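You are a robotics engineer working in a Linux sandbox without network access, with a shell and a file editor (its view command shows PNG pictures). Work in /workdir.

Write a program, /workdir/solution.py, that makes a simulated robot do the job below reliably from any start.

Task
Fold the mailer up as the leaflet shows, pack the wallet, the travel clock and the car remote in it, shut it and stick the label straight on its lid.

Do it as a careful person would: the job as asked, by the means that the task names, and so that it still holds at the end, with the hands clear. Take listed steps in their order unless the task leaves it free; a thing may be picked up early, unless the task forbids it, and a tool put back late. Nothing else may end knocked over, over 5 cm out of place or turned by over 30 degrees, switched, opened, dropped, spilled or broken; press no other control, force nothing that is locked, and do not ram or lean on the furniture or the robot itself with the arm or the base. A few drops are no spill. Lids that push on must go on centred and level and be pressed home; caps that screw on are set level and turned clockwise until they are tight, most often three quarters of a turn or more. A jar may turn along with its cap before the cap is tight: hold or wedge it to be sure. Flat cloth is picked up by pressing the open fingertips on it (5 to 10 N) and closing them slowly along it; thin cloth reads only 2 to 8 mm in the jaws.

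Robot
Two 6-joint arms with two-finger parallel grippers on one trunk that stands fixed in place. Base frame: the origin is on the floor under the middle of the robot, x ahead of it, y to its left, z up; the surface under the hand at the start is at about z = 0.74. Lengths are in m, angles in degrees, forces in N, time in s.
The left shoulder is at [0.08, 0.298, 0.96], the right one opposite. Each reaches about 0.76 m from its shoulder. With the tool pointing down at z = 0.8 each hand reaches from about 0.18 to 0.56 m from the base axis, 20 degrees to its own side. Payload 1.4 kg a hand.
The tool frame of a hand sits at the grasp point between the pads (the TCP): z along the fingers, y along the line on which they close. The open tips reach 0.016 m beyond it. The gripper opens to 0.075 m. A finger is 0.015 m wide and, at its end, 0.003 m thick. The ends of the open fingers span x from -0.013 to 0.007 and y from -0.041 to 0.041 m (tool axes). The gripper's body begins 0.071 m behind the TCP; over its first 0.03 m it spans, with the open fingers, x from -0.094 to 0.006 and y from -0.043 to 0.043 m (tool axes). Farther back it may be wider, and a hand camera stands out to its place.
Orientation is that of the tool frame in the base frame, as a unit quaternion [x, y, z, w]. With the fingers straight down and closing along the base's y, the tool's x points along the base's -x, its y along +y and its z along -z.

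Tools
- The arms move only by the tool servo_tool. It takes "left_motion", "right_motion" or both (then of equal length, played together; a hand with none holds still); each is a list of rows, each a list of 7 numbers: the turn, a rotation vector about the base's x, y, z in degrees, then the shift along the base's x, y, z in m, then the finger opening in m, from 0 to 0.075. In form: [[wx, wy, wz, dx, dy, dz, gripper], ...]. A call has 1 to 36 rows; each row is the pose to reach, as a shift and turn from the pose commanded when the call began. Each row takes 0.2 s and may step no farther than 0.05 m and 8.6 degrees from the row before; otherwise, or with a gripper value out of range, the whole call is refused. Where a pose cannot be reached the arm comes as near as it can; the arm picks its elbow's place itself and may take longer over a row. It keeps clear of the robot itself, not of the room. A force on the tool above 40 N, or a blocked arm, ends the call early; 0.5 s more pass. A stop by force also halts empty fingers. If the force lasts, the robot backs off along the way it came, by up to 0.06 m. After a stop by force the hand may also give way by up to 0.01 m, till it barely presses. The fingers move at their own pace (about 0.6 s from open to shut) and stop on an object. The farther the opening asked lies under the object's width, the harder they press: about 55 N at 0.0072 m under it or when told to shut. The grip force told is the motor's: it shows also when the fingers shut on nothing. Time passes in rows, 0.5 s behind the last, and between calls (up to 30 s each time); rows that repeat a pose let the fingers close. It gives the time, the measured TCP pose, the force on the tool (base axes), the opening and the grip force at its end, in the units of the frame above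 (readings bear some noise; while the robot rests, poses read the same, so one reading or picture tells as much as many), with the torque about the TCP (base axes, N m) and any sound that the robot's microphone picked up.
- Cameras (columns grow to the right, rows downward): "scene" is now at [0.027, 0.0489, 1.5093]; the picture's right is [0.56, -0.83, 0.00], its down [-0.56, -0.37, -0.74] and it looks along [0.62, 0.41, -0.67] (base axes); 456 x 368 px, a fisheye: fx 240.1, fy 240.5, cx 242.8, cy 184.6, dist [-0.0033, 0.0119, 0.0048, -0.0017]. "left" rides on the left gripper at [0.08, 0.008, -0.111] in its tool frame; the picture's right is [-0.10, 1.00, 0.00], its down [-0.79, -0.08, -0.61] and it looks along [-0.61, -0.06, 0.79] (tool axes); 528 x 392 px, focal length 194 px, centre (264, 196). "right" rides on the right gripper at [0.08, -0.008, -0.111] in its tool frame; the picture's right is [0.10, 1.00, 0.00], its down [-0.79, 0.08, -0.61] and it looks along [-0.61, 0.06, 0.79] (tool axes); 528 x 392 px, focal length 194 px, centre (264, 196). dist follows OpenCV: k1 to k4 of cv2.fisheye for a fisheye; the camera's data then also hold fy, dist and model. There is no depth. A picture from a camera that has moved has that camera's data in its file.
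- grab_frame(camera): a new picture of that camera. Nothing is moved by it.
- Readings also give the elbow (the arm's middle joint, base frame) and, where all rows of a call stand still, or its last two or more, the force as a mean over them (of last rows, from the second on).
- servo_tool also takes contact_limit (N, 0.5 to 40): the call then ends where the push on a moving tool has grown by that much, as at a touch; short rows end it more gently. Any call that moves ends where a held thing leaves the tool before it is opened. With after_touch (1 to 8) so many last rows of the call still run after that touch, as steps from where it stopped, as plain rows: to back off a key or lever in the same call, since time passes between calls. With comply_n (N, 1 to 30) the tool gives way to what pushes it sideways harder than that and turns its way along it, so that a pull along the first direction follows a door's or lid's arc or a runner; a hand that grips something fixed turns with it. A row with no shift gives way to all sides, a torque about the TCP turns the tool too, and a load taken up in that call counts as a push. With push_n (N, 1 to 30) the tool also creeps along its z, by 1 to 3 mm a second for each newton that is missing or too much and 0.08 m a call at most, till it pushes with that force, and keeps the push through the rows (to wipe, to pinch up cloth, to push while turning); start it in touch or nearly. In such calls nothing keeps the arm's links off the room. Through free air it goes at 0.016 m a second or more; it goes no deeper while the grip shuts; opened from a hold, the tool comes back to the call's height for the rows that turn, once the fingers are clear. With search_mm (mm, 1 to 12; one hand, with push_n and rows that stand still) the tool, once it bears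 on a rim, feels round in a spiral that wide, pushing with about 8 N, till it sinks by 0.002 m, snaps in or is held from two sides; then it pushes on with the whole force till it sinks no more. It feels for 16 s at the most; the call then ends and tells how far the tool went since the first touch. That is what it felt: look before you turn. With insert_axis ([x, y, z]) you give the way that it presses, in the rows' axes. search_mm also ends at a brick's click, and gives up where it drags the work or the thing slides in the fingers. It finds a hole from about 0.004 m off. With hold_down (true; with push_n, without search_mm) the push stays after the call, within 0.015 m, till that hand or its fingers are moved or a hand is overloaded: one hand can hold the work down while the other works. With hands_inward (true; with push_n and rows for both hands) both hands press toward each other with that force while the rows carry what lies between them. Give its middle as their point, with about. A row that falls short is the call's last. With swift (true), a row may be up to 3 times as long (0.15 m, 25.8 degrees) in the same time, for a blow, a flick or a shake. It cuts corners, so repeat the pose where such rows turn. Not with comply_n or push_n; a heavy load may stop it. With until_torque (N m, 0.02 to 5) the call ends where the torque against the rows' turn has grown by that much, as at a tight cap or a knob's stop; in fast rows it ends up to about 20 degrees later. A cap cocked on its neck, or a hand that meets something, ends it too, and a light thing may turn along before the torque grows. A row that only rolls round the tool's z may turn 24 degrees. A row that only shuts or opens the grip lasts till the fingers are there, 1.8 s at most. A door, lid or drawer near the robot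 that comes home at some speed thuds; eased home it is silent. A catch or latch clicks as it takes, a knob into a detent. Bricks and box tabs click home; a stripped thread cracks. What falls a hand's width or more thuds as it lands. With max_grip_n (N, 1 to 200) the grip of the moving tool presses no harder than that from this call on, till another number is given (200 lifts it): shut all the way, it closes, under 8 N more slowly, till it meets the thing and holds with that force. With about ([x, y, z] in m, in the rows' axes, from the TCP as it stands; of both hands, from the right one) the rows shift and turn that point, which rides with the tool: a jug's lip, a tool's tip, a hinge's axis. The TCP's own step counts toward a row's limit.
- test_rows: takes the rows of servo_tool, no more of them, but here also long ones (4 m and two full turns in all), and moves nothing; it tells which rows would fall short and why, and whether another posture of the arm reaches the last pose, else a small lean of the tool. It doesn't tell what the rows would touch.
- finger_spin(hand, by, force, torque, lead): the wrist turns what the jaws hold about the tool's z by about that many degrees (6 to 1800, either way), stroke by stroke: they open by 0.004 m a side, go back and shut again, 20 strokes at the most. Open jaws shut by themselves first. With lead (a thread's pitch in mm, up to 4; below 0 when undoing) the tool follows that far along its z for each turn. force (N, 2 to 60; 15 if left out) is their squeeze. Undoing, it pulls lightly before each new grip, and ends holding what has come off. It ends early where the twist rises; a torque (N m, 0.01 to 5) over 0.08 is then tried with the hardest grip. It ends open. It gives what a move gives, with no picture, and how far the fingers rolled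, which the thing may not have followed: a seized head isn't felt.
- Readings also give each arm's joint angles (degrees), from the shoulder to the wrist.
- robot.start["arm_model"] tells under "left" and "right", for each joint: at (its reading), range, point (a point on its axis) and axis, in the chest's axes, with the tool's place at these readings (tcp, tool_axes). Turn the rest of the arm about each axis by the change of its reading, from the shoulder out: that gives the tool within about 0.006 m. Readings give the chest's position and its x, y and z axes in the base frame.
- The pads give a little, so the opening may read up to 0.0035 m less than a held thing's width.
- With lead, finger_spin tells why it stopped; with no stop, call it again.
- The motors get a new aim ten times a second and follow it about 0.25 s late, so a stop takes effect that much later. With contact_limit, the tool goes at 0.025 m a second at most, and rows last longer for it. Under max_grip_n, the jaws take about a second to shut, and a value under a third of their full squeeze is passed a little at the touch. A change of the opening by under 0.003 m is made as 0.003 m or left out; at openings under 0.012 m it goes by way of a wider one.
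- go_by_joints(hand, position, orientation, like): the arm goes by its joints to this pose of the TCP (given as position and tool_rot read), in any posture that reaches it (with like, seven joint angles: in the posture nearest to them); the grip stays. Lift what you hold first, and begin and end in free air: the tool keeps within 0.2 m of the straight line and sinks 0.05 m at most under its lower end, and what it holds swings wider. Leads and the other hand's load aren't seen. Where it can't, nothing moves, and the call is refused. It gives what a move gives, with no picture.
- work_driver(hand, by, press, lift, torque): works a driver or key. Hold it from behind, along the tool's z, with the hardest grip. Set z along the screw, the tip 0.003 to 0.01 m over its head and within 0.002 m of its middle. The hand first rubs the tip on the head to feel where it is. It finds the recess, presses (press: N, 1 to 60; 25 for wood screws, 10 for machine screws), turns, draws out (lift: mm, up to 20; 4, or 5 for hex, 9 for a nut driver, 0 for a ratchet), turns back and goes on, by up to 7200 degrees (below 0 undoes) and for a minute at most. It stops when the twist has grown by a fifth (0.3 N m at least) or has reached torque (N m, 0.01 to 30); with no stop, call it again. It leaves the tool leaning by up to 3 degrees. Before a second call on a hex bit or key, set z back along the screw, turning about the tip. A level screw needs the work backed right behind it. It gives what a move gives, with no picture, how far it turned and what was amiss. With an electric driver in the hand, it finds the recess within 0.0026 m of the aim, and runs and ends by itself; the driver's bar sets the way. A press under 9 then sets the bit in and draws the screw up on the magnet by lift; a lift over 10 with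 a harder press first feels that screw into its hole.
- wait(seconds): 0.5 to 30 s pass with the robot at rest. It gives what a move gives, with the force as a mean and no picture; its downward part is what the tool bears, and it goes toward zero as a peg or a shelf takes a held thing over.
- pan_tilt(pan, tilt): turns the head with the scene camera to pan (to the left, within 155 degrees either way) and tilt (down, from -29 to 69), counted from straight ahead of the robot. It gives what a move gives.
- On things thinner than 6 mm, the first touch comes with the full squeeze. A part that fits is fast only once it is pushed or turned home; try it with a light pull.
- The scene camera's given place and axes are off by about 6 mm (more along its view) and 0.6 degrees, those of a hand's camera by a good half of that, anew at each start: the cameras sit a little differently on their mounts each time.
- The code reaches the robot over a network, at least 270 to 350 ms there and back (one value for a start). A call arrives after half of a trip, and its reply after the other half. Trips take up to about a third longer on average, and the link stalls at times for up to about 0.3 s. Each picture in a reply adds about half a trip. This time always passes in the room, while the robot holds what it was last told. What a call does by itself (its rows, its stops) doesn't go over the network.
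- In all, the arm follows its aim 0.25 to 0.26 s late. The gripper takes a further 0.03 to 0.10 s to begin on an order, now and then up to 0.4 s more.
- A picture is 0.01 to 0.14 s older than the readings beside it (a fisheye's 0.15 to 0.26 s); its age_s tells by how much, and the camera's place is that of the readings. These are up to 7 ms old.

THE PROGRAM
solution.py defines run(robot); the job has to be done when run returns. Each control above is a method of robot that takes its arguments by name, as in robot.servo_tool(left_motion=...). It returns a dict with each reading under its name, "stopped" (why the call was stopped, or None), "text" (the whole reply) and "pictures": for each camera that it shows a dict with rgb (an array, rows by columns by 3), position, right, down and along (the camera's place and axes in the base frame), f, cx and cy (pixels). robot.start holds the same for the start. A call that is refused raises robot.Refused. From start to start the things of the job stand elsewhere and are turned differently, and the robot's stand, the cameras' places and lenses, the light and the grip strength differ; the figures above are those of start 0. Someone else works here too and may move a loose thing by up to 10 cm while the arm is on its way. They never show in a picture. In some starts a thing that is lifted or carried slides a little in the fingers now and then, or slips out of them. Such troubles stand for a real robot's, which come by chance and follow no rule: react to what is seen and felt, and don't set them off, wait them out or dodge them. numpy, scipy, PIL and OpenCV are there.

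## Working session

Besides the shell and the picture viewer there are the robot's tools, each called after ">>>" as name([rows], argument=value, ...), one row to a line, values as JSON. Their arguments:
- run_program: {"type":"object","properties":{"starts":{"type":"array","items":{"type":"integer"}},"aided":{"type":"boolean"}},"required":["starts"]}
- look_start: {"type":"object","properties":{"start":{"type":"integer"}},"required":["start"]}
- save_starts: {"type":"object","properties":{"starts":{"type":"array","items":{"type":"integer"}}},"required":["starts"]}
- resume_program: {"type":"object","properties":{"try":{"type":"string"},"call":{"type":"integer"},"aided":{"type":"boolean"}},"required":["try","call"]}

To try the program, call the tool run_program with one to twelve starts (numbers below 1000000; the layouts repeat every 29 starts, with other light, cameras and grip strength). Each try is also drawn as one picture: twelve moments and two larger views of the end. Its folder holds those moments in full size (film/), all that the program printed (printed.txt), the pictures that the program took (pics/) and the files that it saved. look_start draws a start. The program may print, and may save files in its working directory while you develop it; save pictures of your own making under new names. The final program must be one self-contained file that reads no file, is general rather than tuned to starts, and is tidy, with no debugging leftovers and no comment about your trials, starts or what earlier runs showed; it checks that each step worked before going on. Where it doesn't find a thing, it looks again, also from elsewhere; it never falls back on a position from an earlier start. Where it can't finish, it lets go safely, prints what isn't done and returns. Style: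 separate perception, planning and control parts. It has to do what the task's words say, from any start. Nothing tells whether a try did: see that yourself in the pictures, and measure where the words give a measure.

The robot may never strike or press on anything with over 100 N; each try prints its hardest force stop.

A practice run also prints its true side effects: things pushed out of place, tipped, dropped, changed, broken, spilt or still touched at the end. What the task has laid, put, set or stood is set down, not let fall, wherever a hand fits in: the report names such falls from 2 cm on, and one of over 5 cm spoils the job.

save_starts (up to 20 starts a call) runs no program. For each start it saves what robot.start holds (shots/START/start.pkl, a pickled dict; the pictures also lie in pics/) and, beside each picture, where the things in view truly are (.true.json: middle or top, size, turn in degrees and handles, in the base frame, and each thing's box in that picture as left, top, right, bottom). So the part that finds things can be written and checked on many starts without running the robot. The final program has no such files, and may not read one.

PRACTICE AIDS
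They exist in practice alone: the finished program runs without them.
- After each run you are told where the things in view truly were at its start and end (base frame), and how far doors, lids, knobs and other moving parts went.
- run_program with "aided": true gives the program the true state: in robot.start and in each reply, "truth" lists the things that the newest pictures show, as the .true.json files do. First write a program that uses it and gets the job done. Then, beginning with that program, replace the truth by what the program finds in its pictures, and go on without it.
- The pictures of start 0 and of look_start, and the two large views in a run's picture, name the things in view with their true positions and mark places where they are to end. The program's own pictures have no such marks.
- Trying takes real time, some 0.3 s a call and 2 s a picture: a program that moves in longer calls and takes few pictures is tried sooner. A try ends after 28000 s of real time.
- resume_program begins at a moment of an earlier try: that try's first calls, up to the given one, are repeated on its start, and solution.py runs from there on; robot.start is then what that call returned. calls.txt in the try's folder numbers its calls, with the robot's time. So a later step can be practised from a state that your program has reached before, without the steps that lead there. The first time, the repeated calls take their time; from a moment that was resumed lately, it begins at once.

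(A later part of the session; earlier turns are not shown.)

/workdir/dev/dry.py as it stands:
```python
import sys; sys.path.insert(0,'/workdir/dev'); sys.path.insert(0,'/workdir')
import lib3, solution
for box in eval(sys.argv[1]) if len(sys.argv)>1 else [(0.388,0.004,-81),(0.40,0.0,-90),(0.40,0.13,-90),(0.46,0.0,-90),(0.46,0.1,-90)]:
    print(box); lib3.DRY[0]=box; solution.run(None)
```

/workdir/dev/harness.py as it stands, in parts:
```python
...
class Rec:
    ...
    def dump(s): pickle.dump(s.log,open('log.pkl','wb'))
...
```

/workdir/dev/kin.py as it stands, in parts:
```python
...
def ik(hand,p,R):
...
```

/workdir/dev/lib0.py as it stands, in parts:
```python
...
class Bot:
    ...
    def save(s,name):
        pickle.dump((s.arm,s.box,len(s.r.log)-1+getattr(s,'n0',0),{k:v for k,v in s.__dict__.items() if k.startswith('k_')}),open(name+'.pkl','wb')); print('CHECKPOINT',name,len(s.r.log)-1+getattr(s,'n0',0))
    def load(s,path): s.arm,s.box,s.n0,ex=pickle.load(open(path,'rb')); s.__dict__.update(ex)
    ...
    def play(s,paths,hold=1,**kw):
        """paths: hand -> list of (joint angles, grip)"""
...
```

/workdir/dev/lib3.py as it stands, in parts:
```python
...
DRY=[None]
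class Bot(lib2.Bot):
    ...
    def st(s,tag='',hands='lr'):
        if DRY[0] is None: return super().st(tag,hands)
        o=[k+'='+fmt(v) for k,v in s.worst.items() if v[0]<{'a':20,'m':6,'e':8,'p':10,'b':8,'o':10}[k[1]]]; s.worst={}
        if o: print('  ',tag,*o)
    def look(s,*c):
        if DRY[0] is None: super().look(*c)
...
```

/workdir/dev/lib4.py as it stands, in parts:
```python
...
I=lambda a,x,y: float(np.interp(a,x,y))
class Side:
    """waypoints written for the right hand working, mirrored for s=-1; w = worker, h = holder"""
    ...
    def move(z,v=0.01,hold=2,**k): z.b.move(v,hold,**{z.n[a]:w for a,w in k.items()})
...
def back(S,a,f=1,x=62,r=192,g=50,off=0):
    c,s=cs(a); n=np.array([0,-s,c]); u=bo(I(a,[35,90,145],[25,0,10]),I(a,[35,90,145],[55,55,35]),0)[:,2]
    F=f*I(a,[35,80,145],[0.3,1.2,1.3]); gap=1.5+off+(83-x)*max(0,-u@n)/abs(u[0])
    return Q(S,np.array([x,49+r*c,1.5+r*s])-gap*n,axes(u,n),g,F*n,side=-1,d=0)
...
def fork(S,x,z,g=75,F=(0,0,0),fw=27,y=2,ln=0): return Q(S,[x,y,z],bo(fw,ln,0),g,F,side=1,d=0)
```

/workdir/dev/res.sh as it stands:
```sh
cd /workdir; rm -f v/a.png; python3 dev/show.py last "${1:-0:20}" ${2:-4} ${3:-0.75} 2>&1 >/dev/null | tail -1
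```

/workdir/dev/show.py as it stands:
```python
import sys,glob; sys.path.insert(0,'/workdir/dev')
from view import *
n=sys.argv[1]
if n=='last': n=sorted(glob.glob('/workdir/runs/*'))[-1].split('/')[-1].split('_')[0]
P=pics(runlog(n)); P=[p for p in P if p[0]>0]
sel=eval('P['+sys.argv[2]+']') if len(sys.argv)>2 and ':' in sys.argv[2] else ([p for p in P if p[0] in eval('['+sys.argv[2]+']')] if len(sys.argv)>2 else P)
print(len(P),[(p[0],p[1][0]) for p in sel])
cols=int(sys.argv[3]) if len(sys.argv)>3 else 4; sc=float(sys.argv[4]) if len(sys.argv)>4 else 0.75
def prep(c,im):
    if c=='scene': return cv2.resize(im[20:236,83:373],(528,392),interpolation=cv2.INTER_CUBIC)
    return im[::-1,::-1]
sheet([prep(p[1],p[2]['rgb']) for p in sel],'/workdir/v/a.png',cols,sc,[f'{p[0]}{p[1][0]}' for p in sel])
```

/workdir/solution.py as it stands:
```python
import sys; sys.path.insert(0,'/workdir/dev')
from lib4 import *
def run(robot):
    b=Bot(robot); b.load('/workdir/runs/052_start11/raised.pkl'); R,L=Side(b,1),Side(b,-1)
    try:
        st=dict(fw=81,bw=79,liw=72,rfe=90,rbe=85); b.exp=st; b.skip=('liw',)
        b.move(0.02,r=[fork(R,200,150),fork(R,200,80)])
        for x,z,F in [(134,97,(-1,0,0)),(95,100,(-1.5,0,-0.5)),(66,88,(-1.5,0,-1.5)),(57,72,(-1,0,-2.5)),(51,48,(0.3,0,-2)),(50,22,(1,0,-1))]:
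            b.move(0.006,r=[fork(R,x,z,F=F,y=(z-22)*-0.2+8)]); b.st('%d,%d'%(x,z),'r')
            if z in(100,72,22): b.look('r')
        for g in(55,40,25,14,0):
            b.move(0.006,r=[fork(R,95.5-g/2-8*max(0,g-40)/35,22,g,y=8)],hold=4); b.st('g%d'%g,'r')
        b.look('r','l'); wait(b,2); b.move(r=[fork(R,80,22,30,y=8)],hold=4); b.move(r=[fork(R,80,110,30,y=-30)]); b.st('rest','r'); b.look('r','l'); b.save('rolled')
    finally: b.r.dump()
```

>>> resume_program(try="052_start11", call=139, aided=true)

```text
start 11: the program crashed; ended at 409 s after 13 calls; force stops 0; side effects: post box right side is still touched; post box right inner is still touched; post box left inner is still touched; picture: runs/054_start11/film.png
truly, at the start (base frame, m): mailer middle [0.388, 0.004, 0.741], turned -81.0 degrees; wallet middle [0.401, 0.49, 0.748], turned 153.0 degrees; mailer inside top [0.392, 0.005, 0.743], turned -81.0 degrees; travel clock middle [0.325, 0.33, 0.748], turned 50.0 degrees; car remote middle [0.535, -0.195, 0.748], turned 34.0 degrees; label middle [0.376, -0.354, 0.815], turned -106.0 degrees; mailer left inner wall middle [0.355, 0.213, 0.741], turned to -0.0 degrees (shut 90.0, open 0.0); mailer left wall top middle [0.361, 0.175, 0.741], turned to -0.0 degrees (shut 90.0, open 0.0); mailer left outer wall middle [0.367, 0.137, 0.741], turned to -0.0 degrees (shut 90.0, open 0.0); label feeder middle [0.422, -0.367, 0.777], turned -106.0 degrees; mailer left back ear middle [0.451, 0.133, 0.741], turned to 0.0 degrees (shut 90.0, open 0.0); mailer left front ear middle [0.288, 0.107, 0.741], turned to -0.0 degrees (shut 90.0, open 0.0); mailer left lid wing middle [0.534, 0.142, 0.741], turned to 0.0 degrees (shut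 90.0, open 0.0); mailer back wall middle [0.471, 0.018, 0.741], turned to -0.0 degrees (shut 90.0, open 0.0); mailer front wall middle [0.305, -0.009, 0.741], turned to 0.0 degrees (shut 90.0, open 0.0); mailer lid middle [0.553, 0.031, 0.741], turned to -0.0 degrees (shut 90.0, open 0.0)
truly, at the end (base frame, m): mailer middle [0.409, 0.033, 0.746], turned -89.0 degrees; wallet middle [0.401, 0.49, 0.748], turned 153.0 degrees; mailer inside top [0.413, 0.033, 0.748], turned -89.0 degrees; travel clock middle [0.325, 0.33, 0.748], turned 50.0 degrees; car remote middle [0.535, -0.195, 0.748], turned 34.0 degrees; mailer left inner wall middle [0.405, 0.22, 0.776], turned to 64.9 degrees (shut 90.0, open 0.0); mailer right outer wall middle [0.411, -0.064, 0.786], turned to 90.3 degrees (shut 90.0, open 0.0); mailer right inner wall middle [0.411, -0.051, 0.792], turned to 124.9 degrees (shut 90.0, open 0.0); mailer right front ear middle [0.378, -0.061, 0.787], turned to 90.0 degrees (shut 90.0, open 0.0); mailer right back ear middle [0.446, -0.06, 0.788], turned to 89.9 degrees (shut 90.0, open 0.0); mailer left wall top middle [0.406, 0.205, 0.743], turned to 5.4 degrees (shut 90.0, open 0.0); mailer right wall top middle [0.411, -0.059, 0.824], turned to 41.7 degrees (shut 90.0, open 0.0); mailer left outer wall middle [0.406, 0.167, 0.742], turned to 2.8 degrees (shut 90.0, open 0.0); mailer left front ear middle [0.352, 0.149, 0.775], turned to -1.2 degrees (shut 90.0, open 0.0); mailer left back ear middle [0.463, 0.152, 0.774], turned to -1.3 degrees (shut 90.0, open 0.0); mailer front wall middle [0.355, 0.033, 0.781], turned to 81.4 degrees (shut 90.0, open 0.0)
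truly, parts that move: mailer left inner wall turns from 90 (shut) to 0 (open) degrees: -0 at the start, -0 to 70.9 on the way, 64.9 at the end; mailer left wall top turns from 90 (shut) to 0 (open) degrees: -0 at the start, -0 to 5.4 on the way, 5.4 at the end; mailer left outer wall turns from 90 (shut) to 0 (open) degrees: -0 at the start, -2.9 to 2.8 on the way, 2.8 at the end; mailer left back ear turns from 90 (shut) to 0 (open) degrees: 0 at the start, -1.3 to 0 on the way, -1.3 at the end; mailer left front ear turns from 90 (shut) to 0 (open) degrees: -0 at the start, -1.2 to -0 on the way, -1.2 at the end; mailer left lid wing turns from 90 (shut) to 0 (open) degrees: 0 at the start, 0 to 0 on the way, 0 at the end; mailer back wall turns from 90 (shut) to 0 (open) degrees: -0 at the start, -0 to -0 on the way, -0 at the end; mailer front wall turns from 90 (shut) to 0 (open) degrees: 0 at the start, 0 to 81.4 on the way, 81.4 at the end
134,97 r [131  -3  99] [1 1 0] bw=79 fw=81 liw=71 rfe=91 riw=68 row=48 rwt=4 [0 1 2] 0 0
95,100 r [ 90  -7 102] [ 3 -2  0] bw=79 fw=81 liw=71 rfe=91 riw=76 row=66 rwt=6 [0 1 2] 0 0
66,88 r [61 -7 88] [ 3 -2  1] bw=78 fw=81 liw=71 rbe=87 rfe=91 riw=84 row=83 rwt=7 [0 1 1] 0 0
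57,72 r [55 -6 68] [ 1 -1  1] bw=78 fw=81 liw=71 rbe=89 rfe=91 riw=101 row=90 rwt=10 [0 1 1] 0 0
51,48 r [52  0 45] [ 1 -1  2] bw=78 fw=81 liw=71 rbe=89 rfe=90 riw=122 row=87 rwt=10 [0 1 2] 0 0
50,22 r [54  5 17] [ 0 -1  1] bw=78 fw=81 liw=71 rbe=90 rfe=90 riw=135 row=90 rwt=9 [0 1 2] 0 0
g55 r [56  6 22] [-3  1 -2] bw=78 fw=81 liw=71 lwt=2 rbe=90 rfe=90 riw=135 row=90 rwt=11 [0 1 6] 0 1
g40 r [61  7 22] [-4  1  0] bw=78 fw=81 liw=71 low=-3 lwt=4 rbe=90 rfe=90 riw=134 row=90 rwt=16 [1 1 9] 0 1
Traceback (most recent call last):
  File "solution.py", line 12, in run
    b.move(0.006,r=[fork(R,95.5-g/2-8*max(0,g-40)/35,22,g,y=8)],hold=4); b.st('g%d'%g,'r')
    ~~~~~~^^^^^^^^^^^^^^^^^^^^^^^^^^^^^^^^^^^^^^^^^^^^^^^^^^^^^^^^^^^^^
  File "/workdir/dev/lib2.py", line 25, in move
    s.play({{'l':'left','r':'right'}[h]:s.lpath({'l':'left','r':'right'}[h],w,v) for h,w in k.items()},hold)
    ~~~~~~^^^^^^^^^^^^^^^^^^^^^^^^^^^^^^^^^^^^^^^^^^^^^^^^^^^^^^^^^^^^^^^^^^^^^^^^^^^^^^^^^^^^^^^^^^^^^^^^^^
  File "/workdir/dev/lib3.py", line 23, in play
    if DRY[0] is None: return super().play(paths,hold,**kw)
                              ~~~~~~~~~~~~^^^^^^^^^^^^^^^^^
  File "/workdir/dev/lib1.py", line 15, in play
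    return super().play(out,hold,**kw)
           ~~~~~~~~~~~~^^^^^^^^^^^^^^^
  File "/workdir/dev/lib0.py", line 59, in play
    if s.last['stopped']: raise RuntimeError(s.last['stopped'])
                          ^^^^^^^^^^^^^^^^^^^^^^^^^^^^^^^^^^^^^
RuntimeError: stopped in row 2 (right hand): the held thing left the tool; the commanded pose is now the measured one
```

```bash
cd /workdir && sh dev/res.sh 0:9 4 0.8
```

```text
(no output)
```

View /workdir/v/a.png

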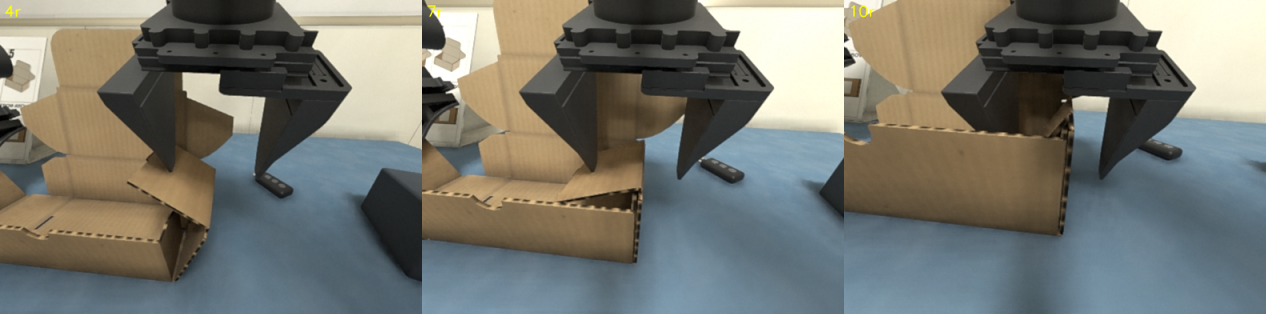

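```bash
cd /workdir && python3 - <<'E'
s=open('dev/lib0.py').read()
s=s.replace("""            if s.last['stopped']: raise RuntimeError(s.last['stopped'])
""","""            if s.last['stopped']:
                if 'held thing' not in s.last['stopped']: raise RuntimeError(s.last['stopped'])
                print('STOP',s.last['stopped'][:60]); back={}
                for h,A in s.arm.items():
                    a=ik(h,np.array(s.last[h+'_position']),Rot.from_quat(s.last[h+'_tool_rot']).as_matrix())[0]; back[h]=[(a+(A.cmd-a)*k/5,A.g) for k in range(1,6)]; A.cmd=a
                Bot.play(s,back)
""")
open('dev/lib0.py','w').write(s)
s=open('solution.py').read()
a=s.index("        for x,z,F in"); c=s.index("        b.look('r','l'); wait")
s=s[:a]+"""        b.move(0.006,r=[fork(R,x,z,F=F,y=(z-22)*-0.2+8) for x,z,F in [(134,97,(-1,0,0)),(95,100,(-1,0,-0.5)),(66,88,(-1,0,-1.2)),(54,72,(-.5,0,-2))]]); b.st('over','r')
        def arc(d,r=48):
            c,s=cs(d); x=93-r*c-2*s; return fork(R,x,76-r*s,max(0,min(75,101-x+I(d,[0,40,80,90],[28,1,0,-12]))),(0,0,-2*c),y=(54-r*s)*-0.2+8)
        for d0,d1 in((10,40),(40,60),(60,75),(75,85)):
            b.move(0.004,r=[arc(d) for d in range(d0+5,d1+1,5)],hold=3); b.st('d%d'%d1,'r')
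        b.move(r=[fork(R,95,28,0,y=8)],hold=6); b.st('shut','r'); print(b.last['right_width'],{k:v for k,v in b.last.items() if not k.startswith(('left','right','chest','head','text','truth','pict'))})
"""+s[c:]
s=s.replace("fork(R,80,22,30,y=8)","fork(R,80,28,30,y=8)")
open('solution.py','w').write(s)
E
python3 dev/dry.py "[(0.409,0.035,-89)]" 2>&1| sed 's/lb=0:f+.liw//' | grep =
```

```text
   d40  rb=3:f-/rbe
   d60  rb=1:f-/rbe
   d75  rb=1:f-/rbe
   d85  rb=0:f-/rbe
   shut  rb=0:f+/rfe
    print(box); lib3.DRY[0]=box; solution.run(None)
    b.move(r=[fork(R,95,28,0,y=8)],hold=6); b.st('shut','r'); print(b.last['right_width'],{k:v for k,v in b.last.items() if not k.startswith(('left','right','chest','head','text','truth','pict'))})
```

>>> resume_program(try="052_start11", call=139, aided=true)

```text
start 11: the program ran to its end; ended at 421 s after 16 calls; force stops 0; side effects: post box left inner is still touched; picture: runs/055_start11/film.png
truly, at the start (base frame, m): mailer middle [0.388, 0.004, 0.741], turned -81.0 degrees; wallet middle [0.401, 0.49, 0.748], turned 153.0 degrees; mailer inside top [0.392, 0.005, 0.743], turned -81.0 degrees; travel clock middle [0.325, 0.33, 0.748], turned 50.0 degrees; car remote middle [0.535, -0.195, 0.748], turned 34.0 degrees; label middle [0.376, -0.354, 0.815], turned -106.0 degrees; mailer left inner wall middle [0.355, 0.213, 0.741], turned to -0.0 degrees (shut 90.0, open 0.0); mailer left wall top middle [0.361, 0.175, 0.741], turned to -0.0 degrees (shut 90.0, open 0.0); mailer left outer wall middle [0.367, 0.137, 0.741], turned to -0.0 degrees (shut 90.0, open 0.0); label feeder middle [0.422, -0.367, 0.777], turned -106.0 degrees; mailer left back ear middle [0.451, 0.133,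 0.741], turned to 0.0 degrees (shut 90.0, open 0.0); mailer left front ear middle [0.288, 0.107, 0.741], turned to -0.0 degrees (shut 90.0, open 0.0); mailer left lid wing middle [0.534, 0.142, 0.741], turned to 0.0 degrees (shut 90.0, open 0.0); mailer back wall middle [0.471, 0.018, 0.741], turned to -0.0 degrees (shut 90.0, open 0.0); mailer front wall middle [0.305, -0.009, 0.741], turned to 0.0 degrees (shut 90.0, open 0.0); mailer lid middle [0.553, 0.031, 0.741], turned to -0.0 degrees (shut 90.0, open 0.0)
truly, at the end (base frame, m): mailer middle [0.409, 0.034, 0.742], turned -89.0 degrees; wallet middle [0.401, 0.49, 0.748], turned 153.0 degrees; mailer inside top [0.413, 0.034, 0.743], turned -89.0 degrees; travel clock middle [0.325, 0.33, 0.748], turned 50.0 degrees; car remote middle [0.535, -0.195, 0.748], turned 34.0 degrees; label middle [0.376, -0.354, 0.815], turned -106.0 degrees; mailer left inner wall middle [0.406, 0.221, 0.774], turned to 70.7 degrees (shut 90.0, open 0.0); mailer left wall top middle [0.406, 0.206, 0.741], turned to 0.1 degrees (shut 90.0, open 0.0); mailer right inner wall middle [0.411, -0.077, 0.816], turned to 75.5 degrees (shut 90.0, open 0.0); mailer left outer wall middle [0.407, 0.168, 0.741], turned to -0.0 degrees (shut 90.0, open 0.0); mailer right front ear middle [0.378, -0.062, 0.778], turned to 89.6 degrees (shut 90.0, open 0.0); mailer right wall top middle [0.411, -0.109, 0.801], turned to 32.5 degrees (shut 90.0, open 0.0); mailer left front ear middle [0.352, 0.149, 0.775], turned to -1.2 degrees (shut 90.0, open 0.0); mailer left back ear middle [0.463, 0.151, 0.775], turned to -1.3 degrees (shut 90.0, open 0.0); mailer right outer wall middle [0.411, -0.087, 0.769], turned to 51.6 degrees (shut 90.0,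 open 0.0); mailer right lid wing middle [0.482, -0.078, 0.857], turned to 1.3 degrees (shut 90.0, open 0.0)
truly, parts that move: mailer left inner wall turns from 90 (shut) to 0 (open) degrees: -0 at the start, -0 to 70.8 on the way, 70.7 at the end; mailer left wall top turns from 90 (shut) to 0 (open) degrees: -0 at the start, -0 to 5 on the way, 0.1 at the end; mailer left outer wall turns from 90 (shut) to 0 (open) degrees: -0 at the start, -0.2 to 1 on the way, -0 at the end; mailer left back ear turns from 90 (shut) to 0 (open) degrees: 0 at the start, -1.3 to 0 on the way, -1.3 at the end; mailer left front ear turns from 90 (shut) to 0 (open) degrees: -0 at the start, -1.2 to -0 on the way, -1.2 at the end; mailer left lid wing turns from 90 (shut) to 0 (open) degrees: 0 at the start, 0 to 0 on the way, 0 at the end; mailer back wall turns from 90 (shut) to 0 (open) degrees: -0 at the start, -0 to -0 on the way, -0 at the end; mailer front wall turns from 90 (shut) to 0 (open) degrees: 0 at the start, 0 to 0 on the way, 0 at the end
over r [53 -6 69] [ 3 -2  2] bw=78 fw=81 liw=71 rbe=90 rfe=91 riw=99 row=90 rwt=10 [0 1 1] 0 0
d40 r [55  2 44] [ 1 -2  2] bw=78 fw=81 liw=71 rbe=89 rfe=90 riw=124 row=88 rwt=9 [0 1 2] 0 0
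d60 r [66  3 36] [ 0 -1  3] bw=78 fw=81 liw=71 rbe=90 rfe=90 riw=135 row=90 rwt=12 [0 1 2] 0 0
STOP stopped in row 5 (right hand): the held thing left the tool;
d75 r [78  5 32] [1 0 4] bw=78 fw=81 liw=71 rbe=90 rfe=90 riw=126 row=90 rwt=37 [0 1 2] 0 0
STOP stopped in row 5 (right hand): the held thing left the tool;
d85 r [89  5 31] [ 1 -2  5] bw=78 fw=81 liw=71 rbe=90 rfe=90 riw=122 row=90 rwt=58 [0 1 1] 0 0
shut r [95  6 31] [-1  0  2] bw=78 fw=81 liw=71 rbe=90 rfe=90 riw=122 row=90 rwt=58 [0 1 2] 0 0
0.0082 {'stopped': None, 'time_s': 410.6}
rest r [ 79 -30 109] [ 0  1 -2] bw=78 fw=81 liw=71 rfe=90 riw=76 row=52 rwt=32 [0 1 2] 0 0
CHECKPOINT rolled 155
```

```bash
cd /workdir && sh dev/res.sh 0:9 4 0.8
```

```text
(no output)
```

View /workdir/v/a.png

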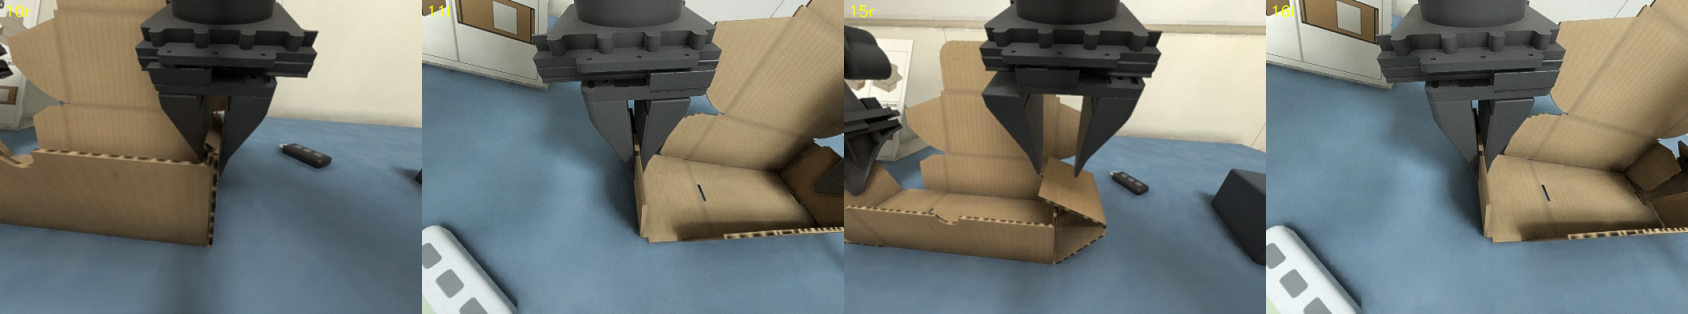

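```bash
cd /workdir && cat > solution.py <<'E'
import sys; sys.path.insert(0,'/workdir/dev')
from lib4 import *
def run(robot):
    b=Bot(robot); b.load('/workdir/runs/052_start11/raised.pkl'); R,L=Side(b,1),Side(b,-1)
    def extra(): 
        if not DRY[0]: print('   ',b.last['right_width'],{k:v for k,v in b.last.items() if v and not k.startswith(('left','right','chest','head','text','truth','pict','time'))})
    try:
        st=dict(fw=81,bw=79,liw=72,rfe=90,rbe=90); b.exp=st; b.skip=('liw','rbe','rfe')
        K=lambda x,z,g=75,F=(0,0,0): fork(R,x,z,g,F,34,I(z,[25,100],[20,0]))
        b.move(0.02,r=[K(200,150),K(200,80)])
        b.move(0.006,r=[K(x,z,F=F) for x,z,F in [(134,97,(-1,0,0)),(95,100,(-1,0,-0.5)),(66,88,(-1,0,-1.2)),(54,72,(-.5,0,-2))]]); b.st('over','r')
        def arc(d,r=48):
            c,s=cs(d); x=93-r*c-2*s; return K(x,76-r*s,min(75,101-x+I(d,[0,40,80,90],[28,1,0,0])),(0,0,-2*c))
        b.move(0.004,r=[arc(d) for d in range(15,66,5)],hold=3); b.move(r=[K(88,29,14)],hold=5); b.st('14','r'); extra(); b.save('loose')
        for z,f in((18,2),(12,4),(12,10),(12,18),(12,26)):
            b.move(0.003,r=[K(88,z,14,(0,0,-f))],hold=3); b.st('z%d f%d'%(z,f),'r'); extra()
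        b.move(r=[K(95,12,0,(0,0,-26))],hold=6); b.st('shut','r'); extra()
        b.look('r'); b.move(r=[K(95,12,0)]); b.move(r=[K(80,14,30)],hold=4); b.move(r=[K(80,110,30)]); b.st('rest','r'); b.look('r','l'); b.save('rolled')
    finally: b.r.dump()
E
python3 dev/dry.py "[(0.409,0.035,-89)]" 2>&1| sed 's/lb=0:f+.liw//' | grep =
```

```text
   14  rb=5:f-/rfe
   z18 f2  rb=5:f+/rbe
   z12 f4  rb=3:rail/rfe
   z12 f10  rb=3:rail/rfe
   z12 f18  rb=3:rail/rfe
   z12 f26 ro=-3:offset  rb=3:rail/rfe
   shut ro=-1:offset  rb=0:f+/rbe
   rest  rb=0:f+/rbe
```

```bash
cd /workdir; ls; ls dev; ls runs | tail -5; cat solution.py; cat dev/lib4.py
```

```text
dev
pics
runs
shots
solution.py
start0
v
__pycache__
clear.py
d1.py
d2.py
dry.py
flatfit.py
geo.py
harness.py
kin.py
lib0.py
lib1.py
lib2.py
lib3.py
lib4.py
opt.py
out.sh
p4.pkl
p4b.pkl
res.sh
show.py
t1.py
t10.py
t11.py
t12.py
t13.py
t2.py
t3.py
t4.py
t5.py
t6.py
t7.py
t8.py
t9.py
util.py
view.py
051_start11
052_start11
053_start11
054_start11
055_start11
import sys; sys.path.insert(0,'/workdir/dev')
from lib4 import *
def run(robot):
    b=Bot(robot); b.load('/workdir/runs/052_start11/raised.pkl'); R,L=Side(b,1),Side(b,-1)
    def extra(): 
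        if not DRY[0]: print('   ',b.last['right_width'],{k:v for k,v in b.last.items() if v and not k.startswith(('left','right','chest','head','text','truth','pict','time'))})
    try:
        st=dict(fw=81,bw=79,liw=72,rfe=90,rbe=90); b.exp=st; b.skip=('liw','rbe','rfe')
        K=lambda x,z,g=75,F=(0,0,0): fork(R,x,z,g,F,34,I(z,[25,100],[20,0]))
        b.move(0.02,r=[K(200,150),K(200,80)])
        b.move(0.006,r=[K(x,z,F=F) for x,z,F in [(134,97,(-1,0,0)),(95,100,(-1,0,-0.5)),(66,88,(-1,0,-1.2)),(54,72,(-.5,0,-2))]]); b.st('over','r')
        def arc(d,r=48):
            c,s=cs(d); x=93-r*c-2*s; return K(x,76-r*s,min(75,101-x+I(d,[0,40,80,90],[28,1,0,0])),(0,0,-2*c))
        b.move(0.004,r=[arc(d) for d in range(15,66,5)],hold=3); b.move(r=[K(88,29,14)],hold=5); b.st('14','r'); extra(); b.save('loose')
        for z,f in((18,2),(12,4),(12,10),(12,18),(12,26)):
            b.move(0.003,r=[K(88,z,14,(0,0,-f))],hold=3); b.st('z%d f%d'%(z,f),'r'); extra()
        b.move(r=[K(95,12,0,(0,0,-26))],hold=6); b.st('shut','r'); extra()
        b.look('r'); b.move(r=[K(95,12,0)]); b.move(r=[K(80,14,30)],hold=4); b.move(r=[K(80,110,30)]); b.st('rest','r'); b.look('r','l'); b.save('rolled')
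    finally: b.r.dump()
from lib3 import *
import lib3
I=lambda a,x,y: float(np.interp(a,x,y))
class Side:
    """waypoints written for the right hand working, mirrored for s=-1; w = worker, h = holder"""
    def __init__(z,b,s): z.b=b; z.s=s; z.n={'w':'r' if s>0 else 'l','h':'l' if s>0 else 'r'}
    def P(z,p,fwd,lean,yaw,g=0,F=(0,0,0),side=0,px=0,d=0,head=0):
        s=z.s; return z.b.P([s*p[0],p[1],p[2]],ori(fwd,s*lean,s*yaw,s*head),g,(s*F[0],F[1],F[2]),s*side,d,px)
    def move(z,v=0.01,hold=2,**k): z.b.move(v,hold,**{z.n[a]:w for a,w in k.items()})
    def goto(z,**k): z.b.goto(**{z.n[a]:w for a,w in k.items()})
    def H(z,x,y,h,F=(0,0,0),fw=0,ln=-30,yaw=-90): return z.P([x,y,h],fw,ln,yaw,0,F,px=5)
def wait(b,t):
    if DRY[0] is None: b.last=b.r.wait(seconds=t)
def rotx(a): return rx(D(a))
def Q(S,p,R,g=0,F=(0,0,0),side=0,d=16,px=0):
    """waypoint with the tool's axes R given in the box frame for the right hand; mirrored for the left"""
    s=S.s; b=S.b; M=np.diag([s,1,1.]); R=M@R@np.diag([1,s,1.])
    return b.P(M@np.array(p,float),rz(-np.pi/2)@R,g,M@np.array(F,float),s*side,d,px)
def bo(*a): return rz(np.pi/2)@ori(*a)
def prise(S,N=8,top=100):
    E=lambda x,z,n=0,d=0: S.P([x,-22,z],10,10,0,25,(-n,0,-d),-1,5)
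    H=lambda z,F=(0,0,0): S.H(142,10,z,F,10,-35,0)
    S.goto(w=E(256,60)); S.goto(h=H(50))
    def A(a,r=70.2,k=1):
        c,s=cs(a); n=k*I(a,[30,70],[N,4]); f=k*min(1.7,a*0.16)
        return S.P([176+r*c,-22,0.5+r*s],10,I(a,[0,100],[10,20]),0,25,(-n*c-f*s,0,f*c-n*s),-1,5)
    S.move(h=[H(3),H(3,[2,0,-14])],w=[E(256,10),E(256,1),E(256,1,0,1.5)],hold=0)
    S.move(0.003,w=[E(249,0,2,1.5),E(246,0,4,3)],hold=0)
    S.move(h=[H(3,[N-4,0,-10-N])],w=[E(246,0,N,3)])
    S.move(0.004,w=[A(a) for a in range(4,41,4)]); S.b.st('p40','')
    S.move(0.006,h=[H(3,[2,0,-14])],w=[A(a) for a in range(45,top+1,5)]); S.b.st('peak','')
    S.move(w=[A(top,k=0),A(top,95,0)]); S.b.st('rest','')
    S.move(h=[H(3),H(60)],w=[S.P([240,-22,110],10,10,0,25)])
def grip(S,a=90,fw=0,g=0,r=48,y=0,tilt=0,fz=0,lift=0,off=0,dy=0):
    """hand on the inner wall that stands at a; the base tilted about its front (tilt>0) or back (tilt<0) hinge"""
    c,s=cs(a); p=np.array([175+r*c+off*s,y,2+r*s-off*c]); R=ry(D(90-a))@bo(fw,0,0)
    h=np.array([0,-49 if tilt>0 else 49,1.5]); T=rotx(tilt)
    return Q(S,T@(p-h)+h+[0,dy,lift],T@R,g,(0,0,-fz))
def _ang(s):
    T={''.join(w[0] for w in t['name'].split()[1:]):t for t in s.last.get('truth',[]) if 'now' in t}; o={k:t['now'] for k,t in T.items()}
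    for k,t in T.items():
        if k[1:] in('fe','be') and k[1]+'w' not in o:
            a=rz(s.box[2]).T@t['axis']; a=a*(1 if k[0]=='l' else -1)*(1 if k[1]=='b' else -1); o[k[1]+'w']=np.degrees(np.arctan2(a[2],a[1]*(1 if k[1]=='b' else -1)))
    return {k:v for k,v in o.items() if abs(v)>1.5}
Bot.ang=_ang
def axes(u,n):
    """tool axes: z along u, y as near n as can be"""
    z=np.array(u,float); z/=np.linalg.norm(z); y=n-z*(z@n); y/=np.linalg.norm(y); return np.stack([np.cross(y,z),y,z],1)
def sweep(b,key,a0,a1,**k): b.exp=lambda t: {**k,key:a0+(a1-a0)*t}
def front(S,a,f=1,x=-50,off=0):
    c,s=cs(a); F=f*I(a,[40,80,145],[0.5,3,3.5])
    if a<90: p=[x,-49-72*c-1.5*s-3-off,1.5+72*s-15]; F=(0,F,0)
    else: p=[x,-49-57*c-4.5*s,1.5+57*s-3*c]; F=(0,F*s,F*c)
    return Q(S,p,bo(18,15,90),0,F,d=0)
def back(S,a,f=1,x=62,r=192,g=50,off=0):
    c,s=cs(a); n=np.array([0,-s,c]); u=bo(I(a,[35,90,145],[25,0,10]),I(a,[35,90,145],[55,55,35]),0)[:,2]
    F=f*I(a,[35,80,145],[0.3,1.2,1.3]); gap=1.5+off+(83-x)*max(0,-u@n)/abs(u[0])
    return Q(S,np.array([x,49+r*c,1.5+r*s])-gap*n,axes(u,n),g,F*n,side=-1,d=0)
def ear(S,k,a,w,f=1,r=38,v=33,off=0):
    """k: 'f' or 'b'; w: the wall's angle at rest"""
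    c,s=cs(a); F=f*I(a,[0,15,150],[0,1.8,2.8]); ang={k+'w':w+F*c*v*0.18,'r'+k+'e':a}; Re,te=frames(ang)['r'+k+'e']; n=Re[:,2]
    if k=='f': R=bo(I(a,[0,60,150],[28,32,25]),I(a,[0,60,150],[30,30,52]),I(a,[0,60,150],[-45,-45,-25]))
    else: x=[0,20,40,60,85]; R=bo(I(a,x,[-18,-18,-15,30,48]),I(a,x,[60,58,50,42,30]),I(a,x,[45,45,25,-15,-30]))
    gap=abs(n@R[:,0])*6.5+abs(n@R[:,1])*3+off
    return Q(S,Re@[95+r,(49+v)*(1 if k=='b' else -1),-gap]+te,R,0,F*n,d=0)
def side(S,ow,iw,g=0,n=0,fw=25,r=48):
    """pinch on the inner wall with the outer wall raised by ow"""
    c,s=cs(ow); c2,s2=cs(ow+iw); p=[98+77*c+r*c2,0,2+77*s+r*s2]
    return Q(S,p,ry(D(90-ow-iw))@bo(fw,0,0),g,(-n*c,0,-n*s))
def fork(S,x,z,g=75,F=(0,0,0),fw=27,y=2,ln=0): return Q(S,[x,y,z],bo(fw,ln,0),g,F,side=1,d=0)
```

```bash
cd /workdir; wc -l dev/*.py; cat dev/lib3.py; cat dev/lib2.py
```

```text
   38 dev/clear.py
    9 dev/d1.py
   14 dev/d2.py
    4 dev/dry.py
   38 dev/flatfit.py
   90 dev/geo.py
   17 dev/harness.py
   31 dev/kin.py
  126 dev/lib0.py
   31 dev/lib1.py
   36 dev/lib2.py
   50 dev/lib3.py
   70 dev/lib4.py
   40 dev/opt.py
   12 dev/show.py
   27 dev/t1.py
   24 dev/t10.py
   16 dev/t11.py
   14 dev/t12.py
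    7 dev/t13.py
   37 dev/t2.py
   34 dev/t3.py
   13 dev/t4.py
   22 dev/t5.py
   17 dev/t6.py
   15 dev/t7.py
   12 dev/t8.py
    9 dev/t9.py
   34 dev/util.py
   21 dev/view.py
  908 total
from lib2 import *
import lib2, lib0, geo
from geo import ori, frames, on, fmt
DRY=[None]
class Bot(lib2.Bot):
    exp=None; skip=()
    def __init__(s,robot):
        if robot is not None: return super().__init__(robot)
        s.r=type('R',(),{'dump':lambda s:0,'log':[]})(); s.worst={}
    def load(s,path):
        super().load(path)
        if DRY[0] is not None:
            old=s.box.copy(); s.box=np.array([*DRY[0][:2],D(DRY[0][2])]); M=rz(s.box[2]-old[2]); sh=lambda p: M@(p-[*old[:2],0])+[*s.box[:2],0]
            for h,A in s.arm.items():
                if A.goal[0][2]<0.97 and abs(A.goal[0][1])<0.3: A.goal=(sh(A.goal[0]),M@A.goal[1]); A.des=A.cmd=A.solve(*A.goal)[0]
    def P(s,p,R,g=0,F=(0,0,0),side=0,d=0,px=0):
        pt=np.array((px/1000,side*g/2000,0.016-d/1000)); R=rz(s.box[2]+np.pi/2)@R
        return s.W(p)-R@pt,R,g/1000,s.Fb(F),pt
    def tr(s,name='mailer'):
        for t in s.last.get('truth',[]):
            if t['name']==name: return t
    def play(s,paths,hold=1,**kw):
        if DRY[0] is None: return super().play(paths,hold,**kw)
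        S=geo.Scene([*s.box[:2],np.degrees(s.box[2])]); n=max(map(len,paths.values()))
        def put(k,v): s.worst[k]=min(s.worst.get(k,(1e9,)),v)
        for i in sorted({*range(0,n,3),n-1}):
            A={}
            for h,v in paths.items(): it=v[min(i,len(v)-1)]; s.arm[h].cmd,s.arm[h].g=it[:2]; s.arm[h].des=it[2] if len(it)>2 else it[0]
            for h in SIDE:
                a=s.arm[h].cmd; A[h]=dict(h=h,a=a,parts=geo.armparts(h,a,s.arm[h].g))
                if h not in paths: continue
                lim=np.minimum(a-LO,HI-a); put(h[0]+'m',(np.degrees(lim.min()),'J%d'%(lim.argmin()+1))); put(h[0]+'p',geo.plat(A[h]))
                d=np.linalg.norm(fk(h,a)[0]-fk(h,s.arm[h].des)[0])*1000; put(h[0]+'o',(140-d,'offset'))
                if a[2]<D(30): put(h[0]+'e',(np.degrees(a[2])-14,'far'))
            put('aa',geo.pair(A['left']['parts'],A['right']['parts']))
            if s.exp is not None:
                F=s.exp(i/max(1,n-1)) if callable(s.exp) else s.exp; F=F if 'base' in F else frames(F)
                for h in SIDE:
                    p,R=s.arm[h].pose(getattr(s.arm[h],'des',s.arm[h].cmd)); a=ik(h,p,R)[0]
                    put(h[0]+'b',S.vsbox(dict(h=h,a=a,parts=geo.armparts(h,a,s.arm[h].g),tip=p+R@[0,0,0.016]),F,s.skip,28))
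    def st(s,tag='',hands='lr'):
        if DRY[0] is None: return super().st(tag,hands)
        o=[k+'='+fmt(v) for k,v in s.worst.items() if v[0]<{'a':20,'m':6,'e':8,'p':10,'b':8,'o':10}[k[1]]]; s.worst={}
        if o: print('  ',tag,*o)
    def look(s,*c):
        if DRY[0] is None: super().look(*c)
    def save(s,n):
        if DRY[0] is None: super().save(n)
    def retrue(s):
        if DRY[0] is None: super().retrue()
"""experiment library: box-frame waypoints"""
from lib1 import *
import lib1, lib0
def solve(s,p,R,F=None,pt=(0,0,0.016)):
    B=mat(D(s.x[12:15])); a,m=ik(s.h,B.T@(np.asarray(p)-s.b0-s.x[15:18]/1000)+s.b0,B.T@R)
    a=a-D(s.x[:6]); a=a-SAG*grav(s.h,a)
    if F is not None:
        t,T,P,A=chain(s.h,a); tau=(np.cross(t+T@np.array(getattr(s,'pt',pt))-P,F)*A).sum(1); a=a+tau*(1/STIFF+SAG)
    return a,m
lib0.Arm.solve=solve
def cs(a): return np.cos(D(a)),np.sin(D(a))
class Bot(lib1.Bot):
    def T(s,p,tilt,az,yaw,g=0,F=(0,0,0),side=0,px=0,s_=0):
        """waypoint: fingertip (side 0: between the fingers, +-1: that finger's inner corner) at box point p"""
        pt=(px/1000,side*g/2000,0.016-s_/1000); return s.tip(None,p,tilt,az,yaw,pt)+(g/1000,s.Fb(F),pt)
    def lpath(s,h,way,v=0.01,w=6,g=None):
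        A=s.arm[h]; out=[]
        for wp in way:
            if len(wp)>4: A.pt=wp[4]
            out+=super().lpath(h,[wp],v,w,g)
        return out
    def goto(s,**k):
        s.play({{'l':'left','r':'right'}[h]:s.jpath({'l':'left','r':'right'}[h],*w[:3]) for h,w in k.items()},1)
    def move(s,v=0.01,hold=2,**k):
        s.play({{'l':'left','r':'right'}[h]:s.lpath({'l':'left','r':'right'}[h],w,v) for h,w in k.items()},hold)
    def st(s,tag='',hands='lr'):
        o=[]
        for h in SIDE:
            if h[0] in hands: o+=[h[0],s.where(h,getattr(s.arm[h],'pt',(0,0,0.016))).round().astype(int),(rz(s.box[2]).T@s.last.get(h+'_mean force',s.last[h+'_contact_force'])).round().astype(int)]
        m=[(s.B(np.array(t['centre'])).round().astype(int),round(t['yaw']-np.degrees(s.box[2])),t['tilt']) for t in s.last.get('truth',[]) if t['name']=='mailer']
        print(tag,*o,' '.join('%s=%.0f'%kv for kv in sorted(s.ang().items()) if abs(kv[1])>0.6),*(m[0] if m else ()),*[str(v) for k,v in s.last.items() if 'sound' in k or 'heard' in k])
    def look(s,*c):
        for k in c or ('scene',): s.pic({'l':'left','r':'right'}.get(k,k))
    def retrue(s):
        for t in s.last.get('truth',[]):
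            if t['name']=='mailer': s.box=np.array([*t['centre'][:2],D(t['yaw'])])
```

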